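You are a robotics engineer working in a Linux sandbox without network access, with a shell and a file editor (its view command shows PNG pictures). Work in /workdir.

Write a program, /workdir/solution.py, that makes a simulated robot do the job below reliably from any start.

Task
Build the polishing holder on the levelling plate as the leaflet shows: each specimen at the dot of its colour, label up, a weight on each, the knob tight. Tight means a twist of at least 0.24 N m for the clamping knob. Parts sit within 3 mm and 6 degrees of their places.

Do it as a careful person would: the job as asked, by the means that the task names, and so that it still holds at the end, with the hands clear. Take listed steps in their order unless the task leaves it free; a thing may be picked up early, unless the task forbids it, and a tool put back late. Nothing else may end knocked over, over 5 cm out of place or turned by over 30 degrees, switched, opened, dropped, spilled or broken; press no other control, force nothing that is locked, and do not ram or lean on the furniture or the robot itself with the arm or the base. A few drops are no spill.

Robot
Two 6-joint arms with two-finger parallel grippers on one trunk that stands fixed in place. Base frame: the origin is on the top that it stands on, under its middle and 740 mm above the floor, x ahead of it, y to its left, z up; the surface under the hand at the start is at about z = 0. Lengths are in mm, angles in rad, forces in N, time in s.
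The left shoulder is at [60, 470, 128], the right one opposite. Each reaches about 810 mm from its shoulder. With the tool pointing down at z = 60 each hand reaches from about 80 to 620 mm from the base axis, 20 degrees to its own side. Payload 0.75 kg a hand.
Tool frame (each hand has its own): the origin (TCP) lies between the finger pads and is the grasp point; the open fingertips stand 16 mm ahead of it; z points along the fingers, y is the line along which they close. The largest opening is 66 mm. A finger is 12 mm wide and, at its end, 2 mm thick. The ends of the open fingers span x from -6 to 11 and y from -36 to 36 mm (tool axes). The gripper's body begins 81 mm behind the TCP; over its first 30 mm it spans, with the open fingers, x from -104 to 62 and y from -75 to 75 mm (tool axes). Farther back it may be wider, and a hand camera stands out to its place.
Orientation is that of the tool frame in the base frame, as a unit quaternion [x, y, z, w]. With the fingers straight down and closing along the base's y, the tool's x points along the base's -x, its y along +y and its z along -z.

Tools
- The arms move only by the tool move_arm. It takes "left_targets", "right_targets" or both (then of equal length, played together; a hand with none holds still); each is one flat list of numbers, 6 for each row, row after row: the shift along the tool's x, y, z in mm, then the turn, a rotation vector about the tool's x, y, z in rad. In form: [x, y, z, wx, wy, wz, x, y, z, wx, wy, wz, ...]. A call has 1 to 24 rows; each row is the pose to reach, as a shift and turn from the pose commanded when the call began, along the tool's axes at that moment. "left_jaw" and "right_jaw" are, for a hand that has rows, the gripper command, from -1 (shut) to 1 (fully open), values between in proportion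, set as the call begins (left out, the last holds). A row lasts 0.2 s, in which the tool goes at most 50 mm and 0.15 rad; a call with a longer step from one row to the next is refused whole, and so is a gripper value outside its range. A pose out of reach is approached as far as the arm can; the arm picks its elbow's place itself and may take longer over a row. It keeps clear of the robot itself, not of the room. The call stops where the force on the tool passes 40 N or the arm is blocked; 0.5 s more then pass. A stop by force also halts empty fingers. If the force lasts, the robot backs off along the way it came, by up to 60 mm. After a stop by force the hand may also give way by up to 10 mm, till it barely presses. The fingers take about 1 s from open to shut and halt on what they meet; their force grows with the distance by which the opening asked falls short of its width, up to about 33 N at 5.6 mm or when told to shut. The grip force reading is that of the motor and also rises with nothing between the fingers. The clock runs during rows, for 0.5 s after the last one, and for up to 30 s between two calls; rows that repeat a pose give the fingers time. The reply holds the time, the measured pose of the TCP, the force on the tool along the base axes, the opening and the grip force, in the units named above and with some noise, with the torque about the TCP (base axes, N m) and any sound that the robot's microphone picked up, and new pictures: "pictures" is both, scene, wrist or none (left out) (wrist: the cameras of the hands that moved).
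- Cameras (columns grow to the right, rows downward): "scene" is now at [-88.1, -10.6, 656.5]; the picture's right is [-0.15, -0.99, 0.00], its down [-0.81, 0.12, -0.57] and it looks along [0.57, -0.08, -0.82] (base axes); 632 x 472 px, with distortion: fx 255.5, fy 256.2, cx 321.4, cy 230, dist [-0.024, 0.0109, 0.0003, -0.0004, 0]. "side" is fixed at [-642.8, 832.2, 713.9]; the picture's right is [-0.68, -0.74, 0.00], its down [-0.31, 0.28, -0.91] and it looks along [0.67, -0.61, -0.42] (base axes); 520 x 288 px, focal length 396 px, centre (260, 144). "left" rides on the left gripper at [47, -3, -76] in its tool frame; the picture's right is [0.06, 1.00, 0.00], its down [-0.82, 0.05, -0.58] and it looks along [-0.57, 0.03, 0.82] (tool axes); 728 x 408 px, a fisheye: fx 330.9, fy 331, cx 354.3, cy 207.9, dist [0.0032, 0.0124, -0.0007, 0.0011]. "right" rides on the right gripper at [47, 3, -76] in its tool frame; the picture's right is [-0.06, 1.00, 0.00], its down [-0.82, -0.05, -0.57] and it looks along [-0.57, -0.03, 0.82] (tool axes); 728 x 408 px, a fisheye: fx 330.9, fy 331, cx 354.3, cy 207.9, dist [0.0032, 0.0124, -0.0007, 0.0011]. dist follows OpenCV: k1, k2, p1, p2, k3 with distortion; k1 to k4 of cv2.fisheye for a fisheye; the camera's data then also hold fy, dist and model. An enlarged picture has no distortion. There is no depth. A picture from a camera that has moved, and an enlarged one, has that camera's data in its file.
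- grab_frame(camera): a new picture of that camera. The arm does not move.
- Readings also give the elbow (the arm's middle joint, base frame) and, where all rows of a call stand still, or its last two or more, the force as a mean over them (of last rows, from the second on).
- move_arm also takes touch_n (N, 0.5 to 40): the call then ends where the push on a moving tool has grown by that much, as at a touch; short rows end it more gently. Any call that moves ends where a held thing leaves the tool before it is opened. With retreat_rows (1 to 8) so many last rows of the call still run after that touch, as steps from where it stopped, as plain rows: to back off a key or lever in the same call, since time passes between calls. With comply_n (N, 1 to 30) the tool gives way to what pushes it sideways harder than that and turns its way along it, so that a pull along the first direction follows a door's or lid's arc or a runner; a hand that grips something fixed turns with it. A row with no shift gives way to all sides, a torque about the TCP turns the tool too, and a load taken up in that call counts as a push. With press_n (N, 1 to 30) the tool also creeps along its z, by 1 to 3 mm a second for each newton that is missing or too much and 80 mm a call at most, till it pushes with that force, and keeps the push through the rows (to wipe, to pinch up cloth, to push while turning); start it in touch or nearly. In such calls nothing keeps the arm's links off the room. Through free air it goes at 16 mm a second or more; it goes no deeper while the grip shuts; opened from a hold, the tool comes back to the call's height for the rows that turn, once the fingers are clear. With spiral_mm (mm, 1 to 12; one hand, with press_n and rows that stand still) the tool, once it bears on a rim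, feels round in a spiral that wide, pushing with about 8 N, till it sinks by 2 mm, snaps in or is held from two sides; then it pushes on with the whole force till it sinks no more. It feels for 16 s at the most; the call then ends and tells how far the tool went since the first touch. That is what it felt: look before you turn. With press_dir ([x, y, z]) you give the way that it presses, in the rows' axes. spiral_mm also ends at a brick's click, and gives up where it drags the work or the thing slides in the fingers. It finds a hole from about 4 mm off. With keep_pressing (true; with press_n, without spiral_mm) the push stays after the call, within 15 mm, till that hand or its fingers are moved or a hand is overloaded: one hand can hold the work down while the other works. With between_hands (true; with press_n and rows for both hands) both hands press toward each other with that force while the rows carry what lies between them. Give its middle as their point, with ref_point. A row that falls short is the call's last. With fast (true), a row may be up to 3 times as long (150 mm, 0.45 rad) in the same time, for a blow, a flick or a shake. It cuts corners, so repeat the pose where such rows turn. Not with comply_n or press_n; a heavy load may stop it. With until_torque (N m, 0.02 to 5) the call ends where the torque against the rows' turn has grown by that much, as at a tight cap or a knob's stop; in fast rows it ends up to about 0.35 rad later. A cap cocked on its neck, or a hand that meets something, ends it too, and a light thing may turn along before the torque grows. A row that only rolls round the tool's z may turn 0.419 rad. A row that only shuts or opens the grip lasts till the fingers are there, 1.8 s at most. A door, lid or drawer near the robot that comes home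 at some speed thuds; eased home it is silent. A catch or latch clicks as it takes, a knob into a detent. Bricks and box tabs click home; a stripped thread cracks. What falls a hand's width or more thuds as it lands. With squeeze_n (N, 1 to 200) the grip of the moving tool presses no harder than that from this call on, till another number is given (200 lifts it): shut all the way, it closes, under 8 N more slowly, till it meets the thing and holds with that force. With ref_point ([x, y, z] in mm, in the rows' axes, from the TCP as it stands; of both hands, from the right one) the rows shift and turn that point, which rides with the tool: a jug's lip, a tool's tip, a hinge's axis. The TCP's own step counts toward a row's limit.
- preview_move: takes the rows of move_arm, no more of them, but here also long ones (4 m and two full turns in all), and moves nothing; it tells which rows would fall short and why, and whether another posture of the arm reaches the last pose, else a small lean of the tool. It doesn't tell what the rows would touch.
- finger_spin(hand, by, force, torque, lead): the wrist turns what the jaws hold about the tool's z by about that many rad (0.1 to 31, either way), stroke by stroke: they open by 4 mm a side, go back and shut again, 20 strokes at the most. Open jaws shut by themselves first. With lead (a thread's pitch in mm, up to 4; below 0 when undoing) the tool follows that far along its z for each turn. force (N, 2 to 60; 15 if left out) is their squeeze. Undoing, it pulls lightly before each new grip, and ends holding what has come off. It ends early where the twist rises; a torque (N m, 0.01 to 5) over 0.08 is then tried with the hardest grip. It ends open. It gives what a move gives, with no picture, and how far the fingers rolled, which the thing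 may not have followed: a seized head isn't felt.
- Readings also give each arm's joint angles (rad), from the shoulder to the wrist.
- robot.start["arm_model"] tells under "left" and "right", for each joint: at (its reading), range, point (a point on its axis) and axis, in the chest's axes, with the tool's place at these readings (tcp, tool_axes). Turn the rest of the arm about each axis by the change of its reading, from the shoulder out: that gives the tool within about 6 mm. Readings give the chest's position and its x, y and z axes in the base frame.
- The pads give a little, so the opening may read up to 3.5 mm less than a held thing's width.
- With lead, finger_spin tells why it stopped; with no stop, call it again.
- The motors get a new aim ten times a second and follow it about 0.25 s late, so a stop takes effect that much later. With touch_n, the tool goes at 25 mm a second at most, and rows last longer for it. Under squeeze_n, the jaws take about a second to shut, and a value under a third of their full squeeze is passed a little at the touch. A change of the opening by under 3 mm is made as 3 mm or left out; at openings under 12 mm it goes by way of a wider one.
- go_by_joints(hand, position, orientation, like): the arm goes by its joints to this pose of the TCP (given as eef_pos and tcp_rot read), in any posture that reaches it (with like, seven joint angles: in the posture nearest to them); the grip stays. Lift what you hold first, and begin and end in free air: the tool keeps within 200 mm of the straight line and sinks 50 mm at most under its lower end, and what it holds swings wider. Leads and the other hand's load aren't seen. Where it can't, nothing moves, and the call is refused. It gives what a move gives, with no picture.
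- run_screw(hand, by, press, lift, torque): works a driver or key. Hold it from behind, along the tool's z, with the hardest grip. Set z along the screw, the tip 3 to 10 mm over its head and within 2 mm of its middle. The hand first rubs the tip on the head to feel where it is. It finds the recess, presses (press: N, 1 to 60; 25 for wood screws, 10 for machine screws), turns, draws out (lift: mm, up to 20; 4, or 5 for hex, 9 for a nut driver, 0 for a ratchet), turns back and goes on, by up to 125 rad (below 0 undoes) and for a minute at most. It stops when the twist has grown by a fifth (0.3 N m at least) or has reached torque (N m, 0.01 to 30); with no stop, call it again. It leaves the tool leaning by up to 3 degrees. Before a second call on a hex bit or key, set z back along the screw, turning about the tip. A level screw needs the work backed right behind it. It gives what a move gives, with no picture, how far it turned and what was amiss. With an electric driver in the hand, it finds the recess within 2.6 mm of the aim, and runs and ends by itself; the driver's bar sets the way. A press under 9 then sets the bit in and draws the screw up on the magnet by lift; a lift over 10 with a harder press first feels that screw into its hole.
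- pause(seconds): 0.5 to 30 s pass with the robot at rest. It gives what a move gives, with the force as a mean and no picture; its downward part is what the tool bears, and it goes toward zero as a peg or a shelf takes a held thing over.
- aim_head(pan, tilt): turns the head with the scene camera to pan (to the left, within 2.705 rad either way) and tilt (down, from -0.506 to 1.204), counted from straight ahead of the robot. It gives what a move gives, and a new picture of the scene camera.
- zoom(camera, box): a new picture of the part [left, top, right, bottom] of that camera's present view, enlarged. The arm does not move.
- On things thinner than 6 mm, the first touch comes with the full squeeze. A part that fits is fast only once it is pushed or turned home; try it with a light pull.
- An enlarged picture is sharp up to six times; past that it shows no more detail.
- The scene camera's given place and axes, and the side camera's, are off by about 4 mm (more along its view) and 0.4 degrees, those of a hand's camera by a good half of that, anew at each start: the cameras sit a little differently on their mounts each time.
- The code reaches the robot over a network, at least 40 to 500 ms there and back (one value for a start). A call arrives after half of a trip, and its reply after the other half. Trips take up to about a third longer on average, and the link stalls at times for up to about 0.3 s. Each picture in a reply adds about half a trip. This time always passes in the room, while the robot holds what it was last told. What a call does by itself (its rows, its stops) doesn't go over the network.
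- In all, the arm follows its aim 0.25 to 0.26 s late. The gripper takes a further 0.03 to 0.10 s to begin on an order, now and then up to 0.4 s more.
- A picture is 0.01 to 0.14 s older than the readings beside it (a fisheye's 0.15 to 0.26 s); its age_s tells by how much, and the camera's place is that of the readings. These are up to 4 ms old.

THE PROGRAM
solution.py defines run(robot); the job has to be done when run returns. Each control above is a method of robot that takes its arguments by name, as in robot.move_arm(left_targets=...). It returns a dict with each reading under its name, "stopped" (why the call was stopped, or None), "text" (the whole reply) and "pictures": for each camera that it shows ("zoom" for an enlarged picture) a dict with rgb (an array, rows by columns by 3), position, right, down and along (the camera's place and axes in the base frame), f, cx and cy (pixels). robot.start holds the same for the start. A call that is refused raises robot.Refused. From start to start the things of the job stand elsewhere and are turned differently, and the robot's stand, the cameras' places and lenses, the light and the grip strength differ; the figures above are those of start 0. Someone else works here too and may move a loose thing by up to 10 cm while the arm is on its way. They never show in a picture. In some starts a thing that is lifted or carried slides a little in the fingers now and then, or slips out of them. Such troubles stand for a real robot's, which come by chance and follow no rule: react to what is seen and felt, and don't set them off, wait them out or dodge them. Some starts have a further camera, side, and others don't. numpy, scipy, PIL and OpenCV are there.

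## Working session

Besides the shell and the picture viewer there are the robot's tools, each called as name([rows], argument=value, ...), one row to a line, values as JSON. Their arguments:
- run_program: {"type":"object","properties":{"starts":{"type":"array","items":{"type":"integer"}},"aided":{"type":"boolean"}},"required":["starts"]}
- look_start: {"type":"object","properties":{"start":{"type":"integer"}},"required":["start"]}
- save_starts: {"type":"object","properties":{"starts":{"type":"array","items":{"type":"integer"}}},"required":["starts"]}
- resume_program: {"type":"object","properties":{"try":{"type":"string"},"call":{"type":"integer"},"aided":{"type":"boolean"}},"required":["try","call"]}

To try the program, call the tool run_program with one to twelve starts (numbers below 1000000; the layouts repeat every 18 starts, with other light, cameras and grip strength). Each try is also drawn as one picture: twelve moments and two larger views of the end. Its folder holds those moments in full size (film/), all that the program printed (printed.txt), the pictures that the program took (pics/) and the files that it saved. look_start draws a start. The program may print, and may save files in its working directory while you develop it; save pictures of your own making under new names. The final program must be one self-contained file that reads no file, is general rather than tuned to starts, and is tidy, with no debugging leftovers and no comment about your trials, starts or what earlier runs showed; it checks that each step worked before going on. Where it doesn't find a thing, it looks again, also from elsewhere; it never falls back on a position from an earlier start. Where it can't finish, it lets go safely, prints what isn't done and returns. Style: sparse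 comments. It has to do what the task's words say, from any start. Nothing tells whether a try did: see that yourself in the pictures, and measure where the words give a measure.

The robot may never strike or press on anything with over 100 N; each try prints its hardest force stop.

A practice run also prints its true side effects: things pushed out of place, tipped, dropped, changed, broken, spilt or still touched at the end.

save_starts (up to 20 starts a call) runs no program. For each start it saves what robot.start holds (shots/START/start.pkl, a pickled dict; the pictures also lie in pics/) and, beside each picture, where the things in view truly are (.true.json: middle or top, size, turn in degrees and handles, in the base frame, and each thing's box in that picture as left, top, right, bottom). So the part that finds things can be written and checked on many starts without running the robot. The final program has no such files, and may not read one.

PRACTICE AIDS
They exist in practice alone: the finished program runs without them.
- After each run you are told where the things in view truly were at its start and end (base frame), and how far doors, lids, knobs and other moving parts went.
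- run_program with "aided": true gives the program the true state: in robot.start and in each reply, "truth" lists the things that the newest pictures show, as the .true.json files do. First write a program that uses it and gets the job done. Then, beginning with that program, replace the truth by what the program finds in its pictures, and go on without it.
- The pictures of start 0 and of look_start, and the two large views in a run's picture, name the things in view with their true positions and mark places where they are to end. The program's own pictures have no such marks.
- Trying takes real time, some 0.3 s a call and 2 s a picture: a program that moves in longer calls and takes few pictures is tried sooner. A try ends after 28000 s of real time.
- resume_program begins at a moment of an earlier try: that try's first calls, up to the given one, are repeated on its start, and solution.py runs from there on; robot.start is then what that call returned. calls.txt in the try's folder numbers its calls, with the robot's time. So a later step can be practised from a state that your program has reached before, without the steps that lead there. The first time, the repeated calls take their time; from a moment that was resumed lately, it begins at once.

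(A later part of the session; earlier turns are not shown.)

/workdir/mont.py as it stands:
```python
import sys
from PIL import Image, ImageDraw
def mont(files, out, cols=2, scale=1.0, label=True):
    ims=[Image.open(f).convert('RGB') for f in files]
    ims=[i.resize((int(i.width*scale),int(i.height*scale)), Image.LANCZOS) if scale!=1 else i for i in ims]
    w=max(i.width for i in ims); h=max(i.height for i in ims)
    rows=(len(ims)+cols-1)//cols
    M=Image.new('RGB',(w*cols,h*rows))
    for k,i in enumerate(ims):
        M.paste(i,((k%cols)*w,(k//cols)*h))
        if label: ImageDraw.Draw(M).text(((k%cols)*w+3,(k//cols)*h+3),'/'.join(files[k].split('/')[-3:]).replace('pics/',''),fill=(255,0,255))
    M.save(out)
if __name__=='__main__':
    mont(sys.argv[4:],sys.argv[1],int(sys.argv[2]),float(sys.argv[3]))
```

```bash
cd /workdir; ls runs; cut -c1-900 runs/*_start4/printed.txt | head -30
```

```text
002_start0
003_start4
go clock: 2.6 | left_eef_pos: [300.6, 400.8, 200.5] | left_tcp_rot: [0.0, 1.0, -0.004, -0.002] | left_wrist_force: [5.8, -1.7, 3.0] | left_torque: [0.05, -0.1, 0.0] | left_width: 66.1 | left_grip_force: 0.0 | left_joint angles: [0.272, -0.353, 0.0, 2.025, 0.01, 1.473, 0.271] | left_elbow: [14.0, 482.9, 429.8] | right_eef_pos: [280.9, -214.6, 301.4] | right_tcp_rot: [-0.001, 1.0, -0.006, -0.004] | right_wrist_force: [-1.4, -2.1, -2.0] | right_torque: [0.11, -0.1, 0.01] | right_width: 66.1 | right_grip_force: 0.1 | right_joint angles: [0.857, -0.035, 0.0, 1.365, 0.0, 1.826, 0.855] | right_elbow: [92.0, -432.9, 430.1] | left joints allow a turn about the tool's z of: [3.316, -2.793] | chest position: [0.1, 0.1, 128.1] | chest axes: [[1.0, 0.0, 0.0], [0.0, 1.0, 0.0], [0.0, 0.0, 1.0]] | head pan, tilt: [0.099, 1.009]
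left cmd [300. 400. 200.] err [0.6 0.8 0.5] [-0.46  0.23  0.  ] F [5.8, -1.7, 3.0] clk 2.6 real 1.41 None
right cmd [ 260. -200.  200.] err [ 1.8  1.  -1.3] [-0.8   0.46  0.23] F [4.4, 6.2, 2.7] clk 3.8 real 0.64 None
go clock: 5.6 | left_eef_pos: [299.3, 401.0, 199.8] | left_tcp_rot: [0.0, 1.0, -0.004, -0.003] | left_wrist_force: [5.2, -0.7, 1.0] | left_torque: [0.03, -0.06, 0.01] | left_width: 66.1 | left_grip_force: 0.1 | left_joint angles: [0.272, -0.356, 0.0, 2.028, 0.01, 1.473, 0.269] | left_elbow: [12.8, 483.1, 429.8] | right_eef_pos: [250.5, -2.4, 159.5] | right_tcp_rot: [-0.004, 1.0, -0.003, 0.0] | right_wrist_force: [-5.1, -9.3, -3.7] | right_torque: [0.19, -0.02, 0.03] | right_width: 66.1 | right_grip_force: 0.1 | right_joint angles: [1.185, 0.545, 0.0, 1.009, -0.002, 1.593, 1.178] | right_elbow: [138.1, -278.9, 353.9] | right joints allow a turn about the tool's z of: [1.745, -4.189] | chest position: [0.1, 0.1, 128.1] | chest axes: [[1.0, 0.0, 0.0], [0.0, 1.0, 0.0], [0.0, 0.0, 1.0]] | head pan, tilt: [0.099, 1.009]
right cmd [250.   0. 160.] err [ 0.5 -2.4 -0.5] [-0.34  0.    0.46] F [-5.1, -9.3, -3.7] clk 5.6 real 1.79 None
{'position': array([203.2,   1.5, 235.7]), 'right': array([ 0.0538,  0.9985, -0.0047]), 'down': array([ 0.8172, -0.0413,  0.5748]), 'along': array([ 0.5738, -0.0347, -0.8183]), 'f': 1037.2, 'cx': 326.1, 'cy': 815.7, 'age_s': 0.207}
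{'position': array([203.2,   1.6, 235.8]), 'right': array([ 0.0538,  0.9985, -0.0044]), 'down': array([ 0.8172, -0.0415,  0.5749]), 'along': array([ 0.5739, -0.0345, -0.8182]), 'f': 169.7, 'cx': 363.9, 'cy': 363.9, 'age_s': 0.207}
{'position': array([203.2,   1.6, 235.8]), 'right': array([ 0.0538,  0.9985, -0.0043]), 'down': array([ 0.8171, -0.0415,  0.5749]), 'along': array([ 0.5739, -0.0345, -0.8182]), 'f': 378.8, 'cx': -84.4, 'cy': 812.1, 'age_s': 0.183}
right cmd [220.   0. 130.] err [ -0.3   0.4 -10. ] [-1.49  0.23  0.46] F [4.9, 12.4, 1.3] clk 6.9 real 1.06 None
right cmd [221.   0. 130.] err [ -1.2   0.3 -10. ] [-1.49  0.23  0.46] F [1.8, 7.2, -1.3] clk 7.7 real 0.46 None
right cmd [222.   0. 130.] err [-1.2  0.1 -9.8] [-1.49  0.34  0.23] F [2.7, 5.6, -0.5] clk 8.5 real 0.41 None
right cmd [223.   0. 130.] err [-1.9  0.  -9.6] [-1.49  0.34  0.23] F [0.7, 6.1, 0.0] clk 9.3 real 0.42 None
right cmd [224.   0. 130.] err [-1.5 -0.6 -9.6] [-1.38  0.34  0.23] F [2.7, 4.6, -0.8] clk 10.0 real 0.42 None
right cmd [225.   0. 130.] err [-2.5 -0.5 -9.5] [-1.38  0.34  0.23] F [0.7, 1.0, -2.8] clk 10.8 real 0.42 None
right cmd [226.   0. 130.] err [-1.3 -0.6 -8.4] [-1.26  0.23  0.23] F [-1.4, -2.2, -3.0] clk 11.6 real 0.63 None
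right cmd [227.   0. 130.] err [-1.3 -0.8 -8. ] [-1.26  0.23  0.23] F [-2.1, -3.6, -2.5] clk 12.3 real 0.46 None
right cmd [228.   0. 130.] err [-1.2 -1.  -7.6] [-1.26  0.23  0.23] F [-0.7, -2.7, -2.3] clk 13.1 real 0.44 None
right cmd [227.   0. 130.] err [ 0.  -1.  -7.5] [-1.26  0.23  0.23] F [0.9, 0.3, -1.2] clk 13.8 real 0.42 None
right cmd [226.   0. 130.] err [ 1.1 -1.  -7.3] [-1.26  0.23  0.23] F [2.1, 3.7, -0.8] clk 14.6 real 0.43 None
right cmd [225.   0. 130.] err [ 2.1 -1.  -7.2] [-1.15  0.23  0.11] F [3.7, 8.0, 1.1] clk 15.4 real 0.42 None
right cmd [224.   0. 130.] err [ 2.5 -0.8 -7.4] [-1.15  0.11  0.11] F [4.1, 10.0, 1.9] clk 16.1 real 0.43 None
right cmd [223.   0. 130.] err [ 2.8 -0.4 -7.6] [-1.15  0.11  0.11] F [3.9, 10.6, 0.9] clk 16.9 real 0.63 None
right cmd [222.   0. 130.] err [ 2.  -0.6 -8.4] [-1.26  0.23  0.11] F [4.0, 9.5, 1.0] clk 17.7 real 0.41 None
right cmd [221.   0. 130.] err [ 2.4 -0.4 -8.2] [-1.26  0.23  0.11] F [2.1, 10.0, 0.3] clk 18.4 real 0.44 None
right cmd [220.   0. 130.] err [ 2.7 -0.2 -8.4] [-1.26  0.11  0.23] F [2.8, 9.8, 0.6] clk 19.2 real 0.43 None
right cmd [220.   1. 130.] err [ 1.5 -0.7 -8.3] [-1.26  0.11  0.23] F [2.5, 3.3, -2.1] clk 20.0 real 0.43 None
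right cmd [220.   2. 130.] err [ 1.5 -1.6 -8.2] [-1.15  0.11  0.23] F [-0.6, -3.1, -3.0] clk 20.8 real 0.43 None
right cmd [220.   3. 130.] err [ 1.7 -1.9 -6.6] [-1.03  0.11  0.23] F [-2.2, -4.9, -3.7] clk 21.5 real 0.43 None
right cmd [220.   4. 130.] err [ 1.2 -1.4 -4.1] [-0.69  0.    0.23] F [-2.2, -7.9, -2.3] clk 22.3 real 0.61 None
right cmd [220.   5. 130.] err [ 1.3 -1.5 -1.3] [-0.46 -0.11  0.23] F [-2.2, -8.0, -2.6] clk 23.1 real 0.42 None
```

```bash
cd /workdir; cut -c1-120 runs/003_start4/printed.txt | sed -n 31,50p; ls runs/003_start4 runs/003_start4/pics | tr '\n' ' '; python3 mont.py v/a.png 2 1 $(ls runs/003_start4/pics/*.png | grep -v 000_ | grep -v left)
```

```text
right cmd [220.   6. 130.] err [ 1.6 -1.4  0.2] [-0.46 -0.23  0.23] F [-2.9, -10.9, -2.7] clk 23.8 real 0.42 None
right cmd [220.   7. 130.] err [ 1.  -1.6 -0.6] [-0.46 -0.23  0.23] F [-2.6, -10.9, -2.9] clk 24.6 real 0.41 None
right cmd [220.   8. 130.] err [ 1.4 -1.7 -0.3] [-0.46 -0.23  0.23] F [-2.8, -10.5, -2.7] clk 25.3 real 0.40 None
right cmd [220.   7. 130.] err [ 1.4 -0.7 -0.3] [-0.46 -0.23  0.23] F [-0.3, -2.2, 0.5] clk 26.1 real 0.41 None
right cmd [220.   6. 130.] err [ 1.5  0.3 -1.3] [-0.46 -0.11  0.23] F [1.8, 4.2, 2.5] clk 26.9 real 0.42 None
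right cmd [220.   5. 130.] err [ 1.   0.1 -3.5] [-0.69  0.    0.23] F [2.3, 5.7, 2.1] clk 27.6 real 0.59 None
right cmd [220.   4. 130.] err [ 0.9  1.  -3.6] [-0.69  0.    0.23] F [1.6, 7.1, 2.1] clk 28.4 real 0.41 None
right cmd [220.   3. 130.] err [ 0.4  0.5 -5.9] [-1.03  0.11  0.23] F [4.2, 9.2, 2.5] clk 29.2 real 0.41 None
right cmd [220.   2. 130.] err [ 0.2  0.7 -7.1] [-1.15  0.11  0.23] F [3.5, 10.8, 1.2] clk 29.9 real 0.41 None
right cmd [220.   1. 130.] err [ 0.   0.9 -9.3] [-1.38  0.23  0.23] F [2.9, 11.3, 1.4] clk 30.7 real 0.42 None
right cmd [220.   0. 130.] err [ 0.8  1.7 -8.9] [-1.38  0.23  0.23] F [3.7, 11.6, 0.3] clk 31.5 real 0.42 None
right cmd [220.   0. 132.] err [  1.1   1.3 -10.1] [-1.26  0.11  0.23] F [3.8, 11.0, -0.3] clk 32.2 real 0.42 None
right cmd [220.   0. 134.] err [  0.6   0.4 -11.7] [-1.49  0.23  0.23] F [3.0, 7.2, -1.7] clk 33.0 real 0.59 None
right cmd [220.   0. 136.] err [  0.2  -0.5 -13.4] [-1.72  0.34  0.23] F [0.9, 3.0, -4.6] clk 33.8 real 0.40 None
right cmd [220.   0. 138.] err [  0.1  -1.4 -13.8] [-1.83  0.23  0.23] F [0.3, 1.8, -3.8] clk 34.5 real 0.42 None
right cmd [220.   0. 140.] err [ -0.1  -1.7 -13.3] [-1.83  0.23  0.23] F [-0.3, 1.1, -3.1] clk 35.3 real 0.42 None
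right cmd [220.   0. 142.] err [ -0.2  -1.5 -13.1] [-1.83  0.23  0.23] F [-0.4, 0.4, -4.0] clk 36.1 real 0.42 None
right cmd [220.   0. 144.] err [ -0.1  -1.2 -12. ] [-1.72  0.34  0.23] F [-0.8, 0.4, -4.0] clk 36.8 real 0.42 None
right cmd [220.   0. 146.] err [  0.   -1.2 -12.5] [-1.83  0.34  0.23] F [0.3, 1.0, -4.0] clk 37.6 real 0.41 None
right cmd [220.   0. 144.] err [  0.1  -1.1 -10.2] [-1.72  0.34  0.23] F [2.3, 6.5, -0.5] clk 38.4 real 0.60 None
runs/003_start4: calls.txt film film.png log.pkl pics printed.txt solution.py  runs/003_start4/pics: 000_left.json 000_left.png 000_right.json 000_right.png 000_scene.json 000_scene.png 000_side.json 000_side.png 003_right.json 003_right.png 003_scene.json 003_scene.png 004_zoom.json 004_zoom.png 005_zoom.json 005_zoom.png 006_zoom.json 006_zoom.png 007_right.json 007_right.png 064_right.json 064_right.png 065_right.json 065_right.png 
```

View /workdir/v/a.png

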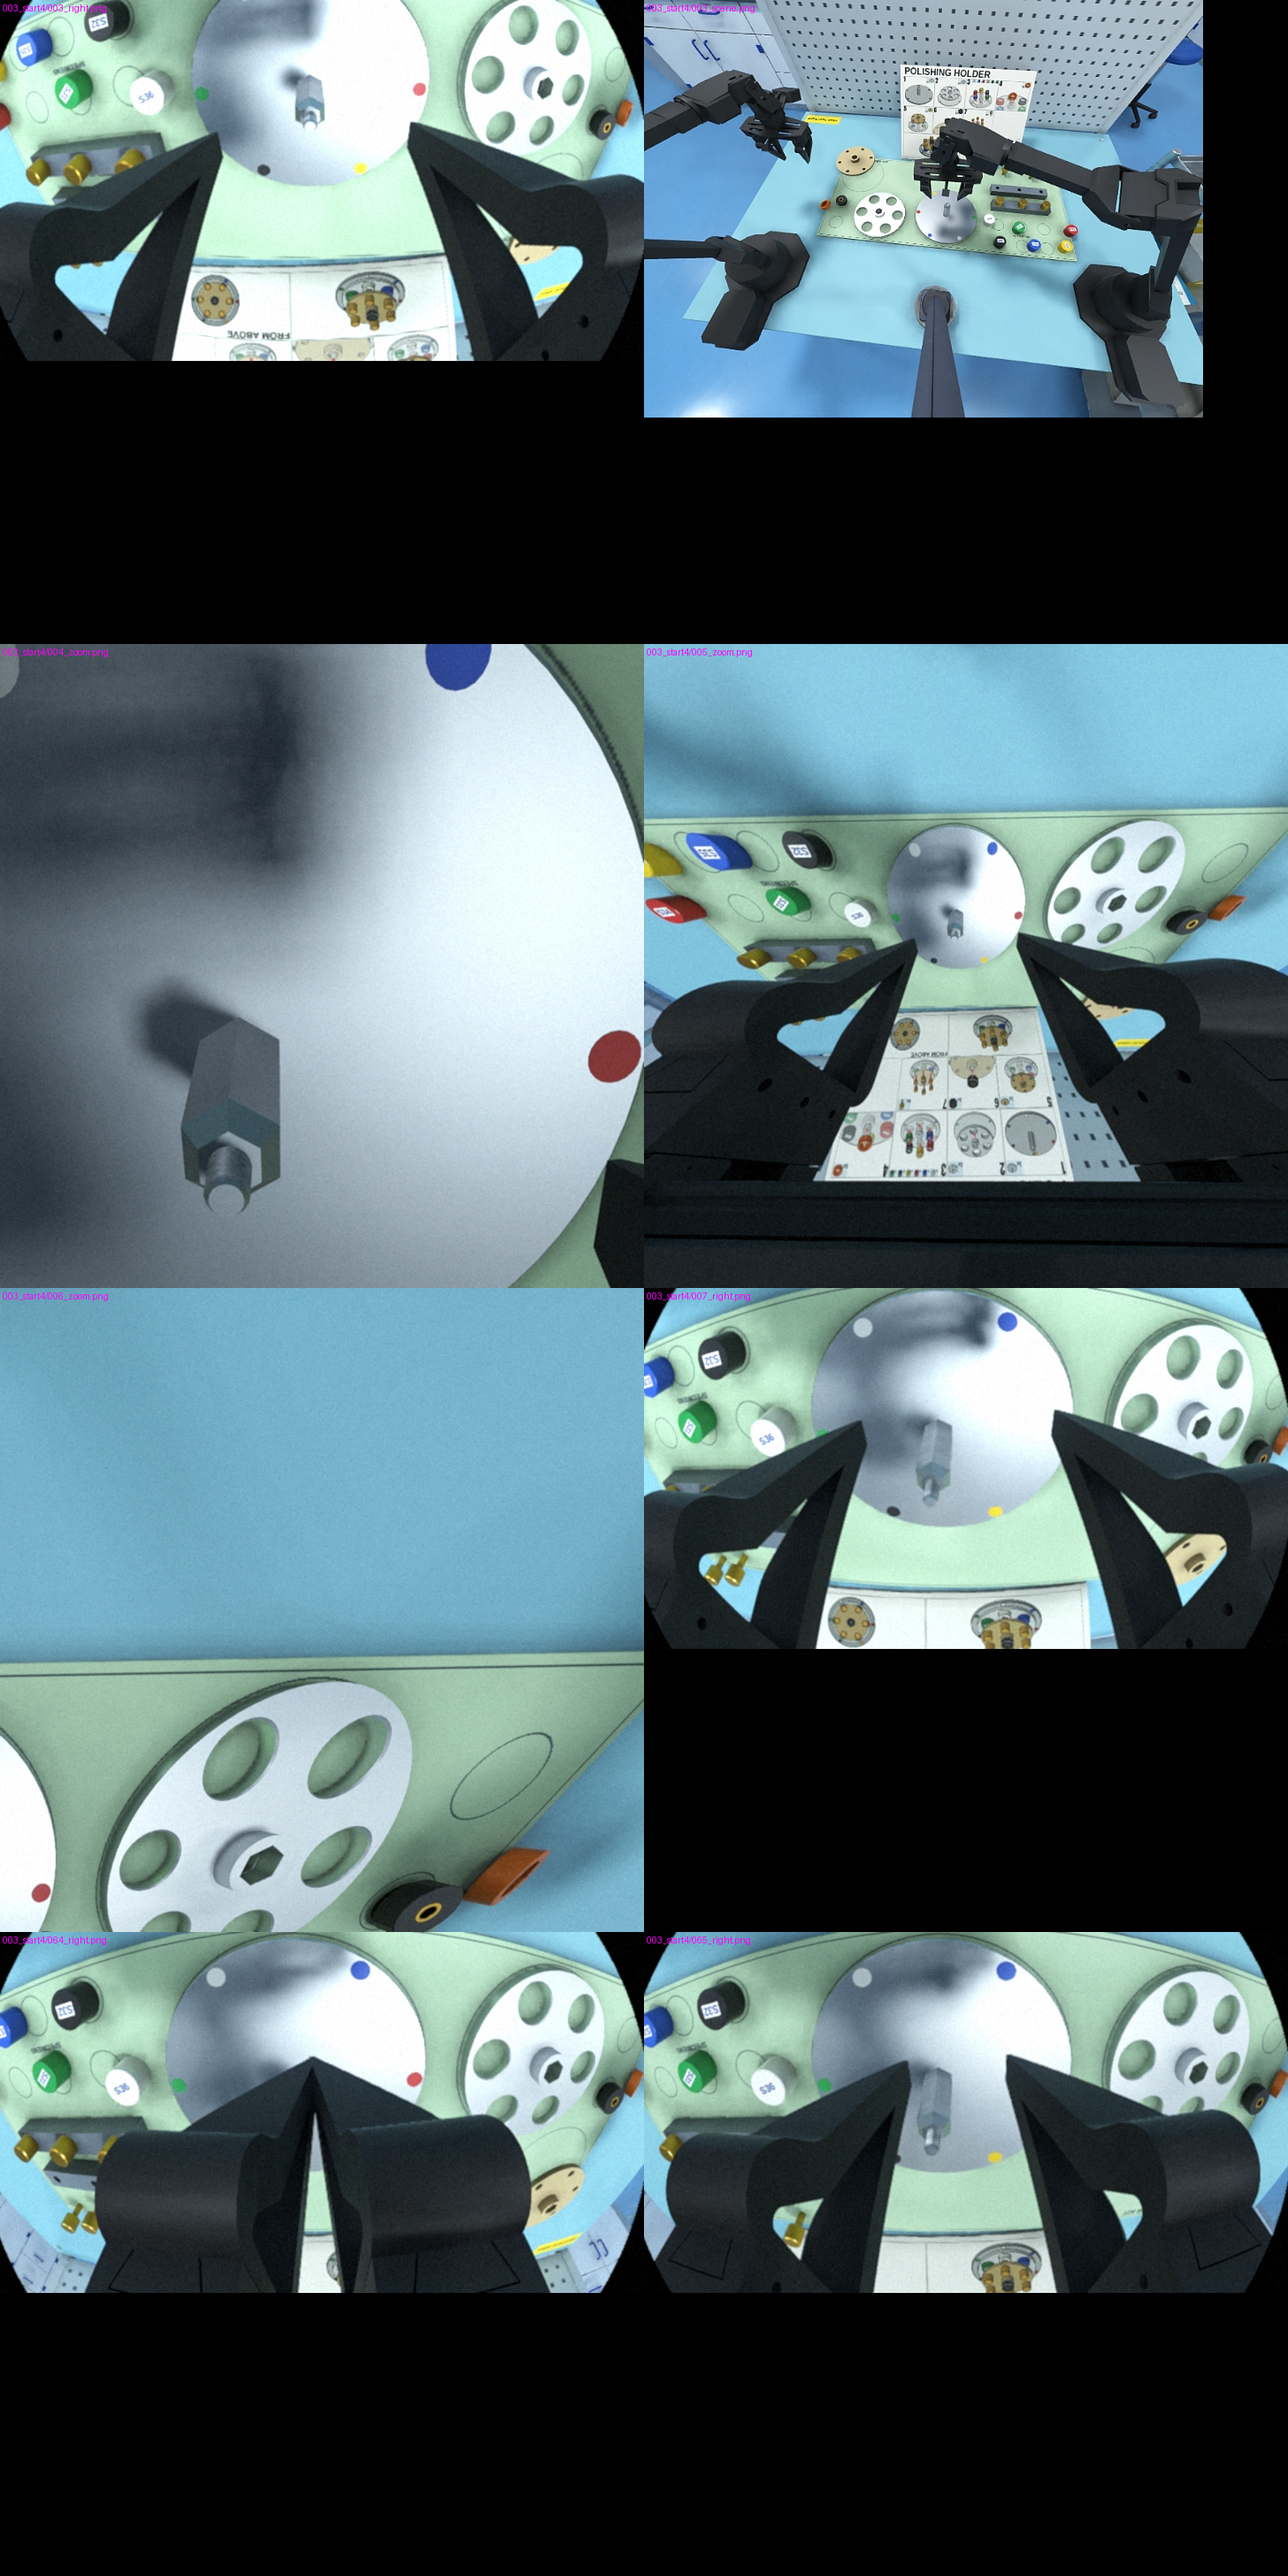

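```bash
cd /workdir; cat > kin0.py <<'E'
import numpy as np
from scipy.spatial.transform import Rotation as Rot
J=[0,1,3,4,5,6]
class Kin:
    def __init__(s,m,chest):
        s.at=np.array(m['at'])[J]; s.pt=np.array(m['point'])[J]+chest; ax=np.array(m['axis'])[J]; s.ax=ax/np.linalg.norm(ax,axis=1)[:,None]
        s.p=np.array(m['tcp'])+chest; s.R=Rot.from_matrix(np.array(m['tool_axes']).T).as_matrix()
    def fk(s,q):
        R=np.eye(3); t=np.zeros(3); A=[];P=[]
        for i in range(6):
            A.append(R@s.ax[i]); P.append(R@s.pt[i]+t)
            r=Rot.from_rotvec(s.ax[i]*(q[i]-s.at[i])).as_matrix()
            t=R@(s.pt[i]-r@s.pt[i])+t; R=R@r
        p=R@s.p+t; A=np.array(A);P=np.array(P)
        return p,R@s.R,np.vstack([np.cross(A,p-P).T,A.T])
    def ik(s,p,R,q):
        q=np.array(q,float)
        for _ in range(30):
            a,B,Jm=s.fk(q); e=np.r_[p-a,Rot.from_matrix(R@B.T).as_rotvec()]
            q+=np.linalg.solve(Jm,e)
            if abs(e).max()<1e-6:break
        return q
E
python3 - <<'E'
import pickle,re,numpy as np
from kin0 import *
np.set_printoptions(suppress=True,linewidth=160)
s=pickle.load(open('shots/4/start.pkl','rb'))
print(s.keys())
for h in ('left','right'):
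    K=Kin(s['arm_model'][h],np.array([0,0,128.]))
    p,R,Jm=K.fk(np.zeros(6)); print(h,p.round(1),R.round(3).tolist(),Jm.round(2).T.tolist())
L=pickle.load(open('runs/003_start4/log.pkl','rb'))
cm=[np.array([float(x) for x in re.search(r'cmd \[(.*?)\]',l).group(1).split()]) for l in open('runs/003_start4/printed.txt') if re.match(r'(left|right) cmd',l)]
L=[l for l in L if l[0]=='go']
for c,(t,r) in list(zip(cm,L))[1:]:
    q=np.array(r['right_joint angles'])[J]
    p,R,Jm=K.fk(q); qc=K.ik(c,np.diag([-1.,1,-1]),q)
    tau=Jm.T@np.r_[np.array(r['right_wrist_force'])/1000,r['right_torque']]
    print(c,(p-r['right_eef_pos']).round(1),(1000*(q-qc)).round(0),(1000*q[1:3]).round(),tau.round(2))
E
```

```text
dict_keys(['stopped', 'text', 'clock', 'left_eef_pos', 'left_tcp_rot', 'left_wrist_force', 'left_torque', 'left_width', 'left_grip_force', 'left_joint angles', 'left_elbow', 'right_eef_pos', 'right_tcp_rot', 'right_wrist_force', 'right_torque', 'right_width', 'right_grip_force', 'right_joint angles', 'right_elbow', 'chest position', 'chest axes', 'head pan, tilt', 'pictures', 'arm_model'])
left [119.6 470.  927.8] [[1.0, 0.001, -0.001], [-0.001, 1.0, -0.0], [0.001, 0.0, 1.0]] [[-0.05, -59.55, -0.0, 0.0, 0.0, -1.0], [799.77, -0.02, -59.55, 0.0, 1.0, 0.0], [499.77, -0.01, 0.01, 0.0, 1.0, -0.0], [-0.07, 0.03, 0.0, -0.0, -0.0, -1.0], [199.73, -0.0, 0.01, 0.0, 1.0, 0.0], [-0.01, 0.08, 0.0, -0.0, 0.0, -1.0]]
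right [ 119.5 -470.   927.7] [[1.0, -0.001, -0.001], [0.001, 1.0, -0.0], [0.001, 0.0, 1.0]] [[-0.02, 59.48, 0.0, 0.0, 0.0, 1.0], [799.7, -0.02, -59.48, 0.0, 1.0, 0.0], [499.7, -0.02, 0.09, 0.0, 1.0, -0.0], [-0.0, -0.08, 0.0, 0.0, 0.0, 1.0], [199.72, -0.01, 0.04, 0.0, 1.0, -0.0], [-0.01, -0.06, -0.0, 0.0, -0.0, 1.0]]
[ 260. -200.  200.] [-0.  -0.5  0.1] [ -3.  16. -14.  -1.  15.  -5.] [ -56. 1735.] [ 0.1  -0.21 -2.4  -0.   -1.35 -0.04]
[250.   0. 160.] [ 0.1  0.4 -0.5] [-1. -3.  8. -3. -0. -8.] [ 545. 1009.] [ 0.64  1.36  2.97  0.3   1.92 -0.03]
[220.   0. 130.] [0.5 0.1 0.2] [  2.  27. -12.  -4.  11.  -5.] [ 536. 1154.] [-0.31 -0.6  -3.36 -0.1  -2.5  -0.01]
[221.   0. 130.] [ 0.4  0.2 -0.1] [ 3. 26. -9. -4. 10. -3.] [ 536. 1155.] [ 0.3   0.66 -1.29  0.19 -1.41  0.01]
[222.   0. 130.] [-0.2  0.2  0.7] [ 4. 23. -7. -4.  9. -1.] [ 534. 1155.] [-0.39  0.35 -1.15 -0.08 -1.09  0.02]
[223.   0. 130.] [-0.5  0.3  0.5] [ 6. 21. -5. -4.  8.  1.] [ 534. 1155.] [ 0.62  0.09 -1.28  0.33 -1.07  0.03]
[224.   0. 130.] [0.  0.3 0.5] [ 4. 20. -3. -4.  7.  2.] [ 534. 1155.] [-0.48  0.43 -0.92 -0.13 -0.98 -0.04]
[225.   0. 130.] [0.  0.2 0.4] [ 6. 19. -1. -4.  6.  4.] [ 534. 1155.] [-0.2   1.34  0.5  -0.01 -0.29  0.03]
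[226.   0. 130.] [ 0.3 -0.1  0.2] [ 3. 17. -1. -4.  6.  2.] [ 534. 1152.] [0.28 1.31 1.27 0.24 0.29 0.01]
[227.   0. 130.] [ 0.3 -0.2 -0.2] [ 3. 16.  1. -4.  5.  1.] [ 534. 1152.] [0.38 1.04 1.46 0.22 0.57 0.01]
[228.   0. 130.] [ 0.1 -0.3 -0.6] [ 3. 15.  3. -4.  4.  1.] [ 534. 1152.] [-0.16  1.03  1.19 -0.    0.41  0.04]
[227.   0. 130.] [ 0.1  0.1 -0.1] [ 1. 16. -1. -4.  5. -1.] [ 534. 1150.] [-0.4   0.56  0.18 -0.1  -0.16  0.03]
[226.   0. 130.] [-0.   0.1  0.7] [-1. 15. -3. -4.  6. -3.] [ 532. 1150.] [-0.36  0.38 -0.74 -0.1  -0.84 -0.01]
[225.   0. 130.] [-0.   0.1  0.6] [-3. 17. -6. -4.  7. -5.] [ 532. 1150.] [-0.39 -0.39 -2.17 -0.11 -1.55 -0.01]
[224.   0. 130.] [-0.5 -0.   0.2] [-3. 18. -6. -4.  7. -5.] [ 532. 1152.] [-0.26 -0.79 -2.87 -0.06 -1.94 -0.  ]
[223.   0. 130.] [ 0.1 -0.8 -0.2] [-5. 19. -6. -4.  8. -6.] [ 532. 1154.] [-0.06 -0.29 -2.69  0.02 -2.03 -0.01]
[222.   0. 130.] [0.1 0.2 0.3] [-3. 21. -7. -4.  7. -4.] [ 532. 1155.] [-0.35 -0.37 -2.51 -0.09 -1.86  0.03]
[221.   0. 130.] [ 0.  -0.3 -0.5] [-4. 22. -7. -4.  8. -6.] [ 532. 1157.] [ 0.66 -0.08 -2.33  0.31 -1.89 -0.01]
[220.   0. 130.] [-0.2 -0.2  0.2] [-3. 22. -9. -4.  8. -6.] [ 531. 1157.] [ 0.29 -0.19 -2.39  0.15 -1.86 -0.01]
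[220.   1. 130.] [0.2 0.  0.1] [-2. 18. -3. -4.  4. -5.] [ 531. 1157.] [-0.64  1.   -0.32 -0.19 -0.81 -0.  ]
[220.   2. 130.] [ 0.1 -0.5  0. ] [-3. 15.  3. -4.  3. -6.] [ 531. 1157.] [-0.23  1.35  1.45 -0.04  0.45  0.01]
[220.   3. 130.] [ 0.1 -0.4 -0.1] [-3. 11.  4. -4.  3. -6.] [ 531. 1152.] [ 0.24  1.69  2.16  0.15  0.88 -0.  ]
[220.   4. 130.] [-0.3 -0.   0.1] [-1.  7.  2. -4.  3. -3.] [ 531. 1143.] [-0.24  0.98  2.38 -0.02  1.44  0.01]
[220.   5. 130.] [-0.1  0.1 -0.1] [-2.  3. -1. -4.  6. -4.] [ 531. 1134.] [-0.27  1.1   2.46 -0.03  1.45  0.02]
[220.   6. 130.] [-0.   0.1  0. ] [-2.  0. -1. -4.  5. -4.] [ 532. 1127.] [-0.39  1.12  3.14 -0.12  2.03  0.01]
[220.   7. 130.] [-0.1  0.3 -0.3] [-1.  0.  2. -4.  3. -3.] [ 536. 1124.] [-0.52  1.23  3.18 -0.12  2.01  0.  ]
[220.   8. 130.] [-0.3  0.1  0. ] [-2. -0.  2. -4.  4. -4.] [ 539. 1117.] [-0.3   1.13  3.04 -0.09  1.96 -0.06]
[220.   7. 130.] [-0.3 -0.1  0. ] [-1.  3. -5. -4.  8. -3.] [ 539. 1117.] [-0.23 -0.27  0.32 -0.04  0.42  0.02]
[220.   6. 130.] [-0.5 -0.3  0.4] [-0.  7. -9. -4.  9. -2.] [ 539. 1119.] [-0.16 -1.03 -1.55 -0.06 -0.69 -0.02]
[220.   5. 130.] [-0.3  0.1  0.5] [ 0. 11. -9. -4.  8. -2.] [ 539. 1126.] [-0.18 -0.85 -1.81 -0.04 -1.01 -0.  ]
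[220.   4. 130.] [-0.3  0.   0.3] [  1.  15. -14.  -4.  10.  -1.] [ 539. 1127.] [ 0.4  -1.   -2.21  0.19 -1.37 -0.02]
[220.   3. 130.] [-0.1  0.4  0.5] [  2.  19. -14.  -4.  11.  -0.] [ 539. 1134.] [-0.53 -1.08 -2.85 -0.18 -1.79  0.01]
[220.   2. 130.] [-0.4 -0.1 -0. ] [  2.  23. -14.  -4.  13.  -2.] [ 539. 1140.] [ 0.05 -0.43 -2.76  0.09 -2.03  0.02]
[220.   1. 130.] [-0.4  0.1  0.1] [  3.  26. -13.  -4.  11.  -1.] [ 539. 1147.] [ 0.45 -0.58 -2.93  0.23 -2.11 -0.02]
[220.   0. 130.] [-0.2 -0.  -0.3] [  2.  30. -19.  -4.  13.  -3.] [ 539. 1147.] [ 0.1  -0.14 -2.84  0.06 -2.33  0.02]
[220.   0. 132.] [-0.6  0.1  0.1] [  2.  28. -13.  -4.   7.  -3.] [ 536. 1148.] [-0.04 -0.05 -2.76  0.01 -2.45  0.01]
[220.   0. 134.] [-0.4  0.1 -0.3] [ 2. 29. -8. -4.  6. -3.] [ 536. 1148.] [-0.25  0.57 -1.55 -0.07 -1.79 -0.01]
[220.   0. 136.] [-0.3  0.2 -0.5] [ 2. 29. -2. -4.  4. -3.] [ 536. 1148.] [ 0.06  2.04  0.39  0.06 -0.87 -0.  ]
[220.   0. 138.] [-0.4  0.4  0.2] [ 2. 26.  3. -4.  3. -3.] [ 532. 1147.] [ 0.14  1.63  0.44  0.07 -0.63  0.01]
[220.   0. 140.] [-0.4  0.2 -0.2] [ 2. 24.  6. -4.  1. -3.] [ 529. 1145.] [ 0.31  1.3   0.46  0.13 -0.44  0.01]
[220.   0. 142.] [-0.2  0.2 -0.4] [ 2. 24.  5. -4.  2. -3.] [ 529. 1138.] [ 0.25  1.77  0.9   0.16 -0.29 -0.  ]
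[220.   0. 144.] [-0.2  0.2  0.2] [ 2. 23.  2. -4.  5. -3.] [ 527. 1129.] [ 0.42  1.78  0.95  0.19 -0.25  0.02]
[220.   0. 146.] [-0.4 -0.1  0.2] [ 2. 23.  3. -4.  5. -3.] [ 527. 1124.] [-0.03  1.8   0.75  0.08 -0.42  0.05]
[220.   0. 144.] [-0.4  0.2 -0.1] [ 2. 23. -3. -4. 10. -3.] [ 527. 1124.] [-0.04  0.54 -1.14 -0.02 -1.13 -0.  ]
[220.   0. 142.] [-0.2 -0.2 -0.3] [ 2. 22. -9. -6. 14. -3.] [ 527. 1124.] [-0.27  0.64 -0.48 -0.09 -0.62  0.03]
[220.   0. 140.] [-0.2 -0.1 -0.3] [  2.  22. -15.  -6.  15.  -3.] [ 527. 1124.] [-0.03  0.01 -1.3  -0.01 -1.    0.02]
[220.   0. 138.] [-0.   0.1 -0. ] [  2.  21. -20.  -6.  15.  -3.] [ 527. 1124.] [-0.18 -0.5  -2.43 -0.06 -1.74 -0.01]
[220.   0. 136.] [ 0.1 -0.   0.3] [  2.  18. -17.  -6.  12.  -3.] [ 525. 1133.] [-0.27 -0.72 -2.27 -0.07 -1.48  0.02]
[220.   0. 134.] [-0.2 -0.6  0.2] [  2.  18. -16.  -6.  13.  -3.] [ 525. 1140.] [-0.16 -0.55 -2.29 -0.07 -1.56 -0.  ]
[220.   0. 132.] [0.1 0.  0.4] [  2.  17. -14.  -6.  12.  -3.] [ 525. 1147.] [-0.19 -0.89 -2.47 -0.07 -1.54 -0.  ]
[220.   0. 130.] [-0.2 -0.4 -0.1] [  2.  16. -16.  -6.  13.  -3.] [ 525. 1150.] [-0.03 -0.66 -2.01  0.01 -1.28  0.02]
[220.   0. 130.] [-0.2 -0.   0.2] [ 2. 16. -5. -6.  1.  4.] [ 525. 1161.] [-0.23 -0.84 -2.7  -0.01 -1.8  -0.  ]
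[220.   0. 130.] [-0.3 -0.1 -0.2] [ 2. 16. -5. -6.  6.  4.] [ 525. 1161.] [-0.12  1.37  2.23 -0.02  1.09  0.02]
```

```bash
cd /workdir; cat > solution.py <<'E'
import numpy as np, pickle, time
from scipy.spatial.transform import Rotation as Rot
def Rz(a): return Rot.from_rotvec([0,0,a]).as_matrix()
def Ry(a): return Rot.from_rotvec([0,a,0]).as_matrix()
DOWN=np.diag([-1.,1,-1])
LOG=[]
def run(robot):
    st={'r':robot.start}
    def note(r,tag,txt=False):
        st['r']=r
        LOG.append((tag,{k:v for k,v in r.items() if k not in('pictures','arm_model')}))
        return r
    def pose(h): return np.array(st['r'][h+'_eef_pos']), Rot.from_quat(st['r'][h+'_tcp_rot']).as_matrix()
    cmd={h:pose(h) for h in('left','right')}
    def go(h,p,R,txt=False,step=40,**kw):
        p0,R0=cmd[h]; p=np.array(p,float)
        d=R0.T@(p-p0); w=Rot.from_matrix(R0.T@R).as_rotvec()
        n=int(max(1,np.ceil(np.linalg.norm(d)/step),np.ceil(np.linalg.norm(w)/0.14)))
        rows=[np.r_[d,w]*(i+1)/n for i in range(n)]+[np.r_[d,w]]*2
        r=note(robot.move_arm(**{h+'_targets':[float(x) for x in np.ravel(rows)]},**kw),'go',txt)
        cmd[h]=(p,R)
    def zoom(h,P,rad):
        p,R=pose(h)
        c=robot.start['pictures'][h]; p0,R0=np.array(robot.start[h+'_eef_pos']),Rot.from_quat(robot.start[h+'_tcp_rot']).as_matrix()
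        Rc=R@R0.T@np.array([c['right'],c['down'],c['along']]).T; pc=p+R@R0.T@(c['position']-p0)
        v=Rc.T@(np.array(P)-pc); th=np.arctan2(np.hypot(v[0],v[1]),v[2]); uv=v[:2]/np.hypot(v[0],v[1])*th*c['f']+[c['cx'],c['cy']]
        s=rad/np.linalg.norm(v)*c['f']
        box=[max(0,uv[0]-s),max(0,uv[1]-s),min(728,uv[0]+s),min(408,uv[1]+s)]
        robot.zoom(camera=h,box=[int(b) for b in box])
    go('left',[300,400,220],DOWN)
    go('right',[260,-200,220],DOWN)
    r=robot.zoom(camera='scene',box=[285,200,400,286])
    go('right',[240,5,150],DOWN)
    zoom('right',[260,5,30],100)
    zoom('right',[260,5,70],25)
    go('right',[200,5,90],DOWN@Ry(0.5))
    zoom('right',[260,5,50],50)
    go('right',[260,-200,220],DOWN)
    go('right',[300,-240,100],DOWN)
    zoom('right',[320,-240,40],40)
    go('right',[250,-230,80],DOWN)
    zoom('right',[246,-228,20],35)
    go('right',[260,-200,220],DOWN)
    go('right',[400,-199,110],DOWN)
    zoom('right',[460,-199,30],35)
    go('right',[260,-300,220],DOWN)
    go('left',[253,195,130],DOWN)
    zoom('left',[253,195,20],90)
    go('left',[253,195,70],DOWN)
    zoom('left',[253,195,25],25)
    go('left',[285,325,120],DOWN)
    go('left',[285,325,70],DOWN)
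    zoom('left',[285,325,20],25)
    go('left',[268,376,70],DOWN)
    zoom('left',[268,376,14],25)
    go('left',[450,330,120],DOWN)
    zoom('left',[462,330,20],80)
    go('left',[462,330,70],DOWN)
    zoom('left',[462,330,25],25)
    pickle.dump(LOG,open('log.pkl','wb'))
E
```

```text
(no output)
```

run_program(starts=[4])

```text
start 4: the program ran to its end; ended at 33 s after 30 calls; force stops 0; side effects: none; picture: runs/004_start4/film.png
truly, at the start (base frame, mm): specimen disc middle [253.0, 195.0, 20.0], turned -90.0 degrees; guide disc middle [462.0, 330.0, 19.0], turned 167.0 degrees; spacer ring middle [268.0, 376.0, 12.0], turned 8.0 degrees; green specimen middle [246.0, -228.0, 20.0], turned -56.0 degrees; load weight middle [320.0, -170.0, 32.0], turned -90.0 degrees; black specimen middle [195.0, -170.0, 20.0], turned -90.0 degrees; load weight middle [320.0, -240.0, 32.0], turned -90.0 degrees; yellow specimen middle [200.0, -357.0, 20.0], turned -163.0 degrees; load weight middle [320.0, -310.0, 32.0], turned -90.0 degrees; red specimen middle [254.0, -384.0, 20.0], turned 94.0 degrees; load weight middle [460.0, -199.0, 31.0], turned -154.0 degrees; blue specimen middle [195.0, -267.0, 20.0], turned -91.0 degrees; load weight middle [452.0, -292.0, 31.0], turned 68.0 degrees; white specimen middle [263.0, -140.0, 20.0], turned 106.0 degrees; load weight middle [466.0, -347.0, 31.0], turned 130.0 degrees; clamping knob middle [285.0, 325.0, 17.0], turned -90.0 degrees
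truly, at the end (base frame, mm): specimen disc middle [253.0, 195.0, 20.0], turned -90.0 degrees; guide disc middle [462.0, 330.0, 19.0], turned 167.0 degrees; spacer ring middle [268.0, 376.0, 12.0], turned 8.0 degrees; green specimen middle [246.0, -228.0, 20.0], turned -56.0 degrees; load weight middle [320.0, -170.0, 32.0], turned -90.0 degrees; black specimen middle [195.0, -170.0, 20.0], turned -90.0 degrees; load weight middle [320.0, -240.0, 32.0], turned -90.0 degrees; yellow specimen middle [200.0, -357.0, 20.0], turned -163.0 degrees; load weight middle [320.0, -310.0, 32.0], turned -90.0 degrees; red specimen middle [254.0, -384.0, 20.0], turned 94.0 degrees; load weight middle [460.0, -199.0, 31.0], turned -154.0 degrees; blue specimen middle [195.0, -267.0, 20.0], turned -91.0 degrees; load weight middle [452.0, -292.0, 31.0], turned 68.0 degrees; white specimen middle [263.0, -140.0, 20.0], turned 106.0 degrees; load weight middle [466.0, -347.0, 31.0], turned 130.0 degrees; clamping knob middle [285.0, 325.0, 17.0], turned -90.0 degrees
```

```bash
cd /workdir; ls runs; python3 mont.py v/a.png 4 0.62 $(ls runs/004_start4/pics/*.png | grep -v 000_ )
```

```text
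002_start0
003_start4
004_start4
```

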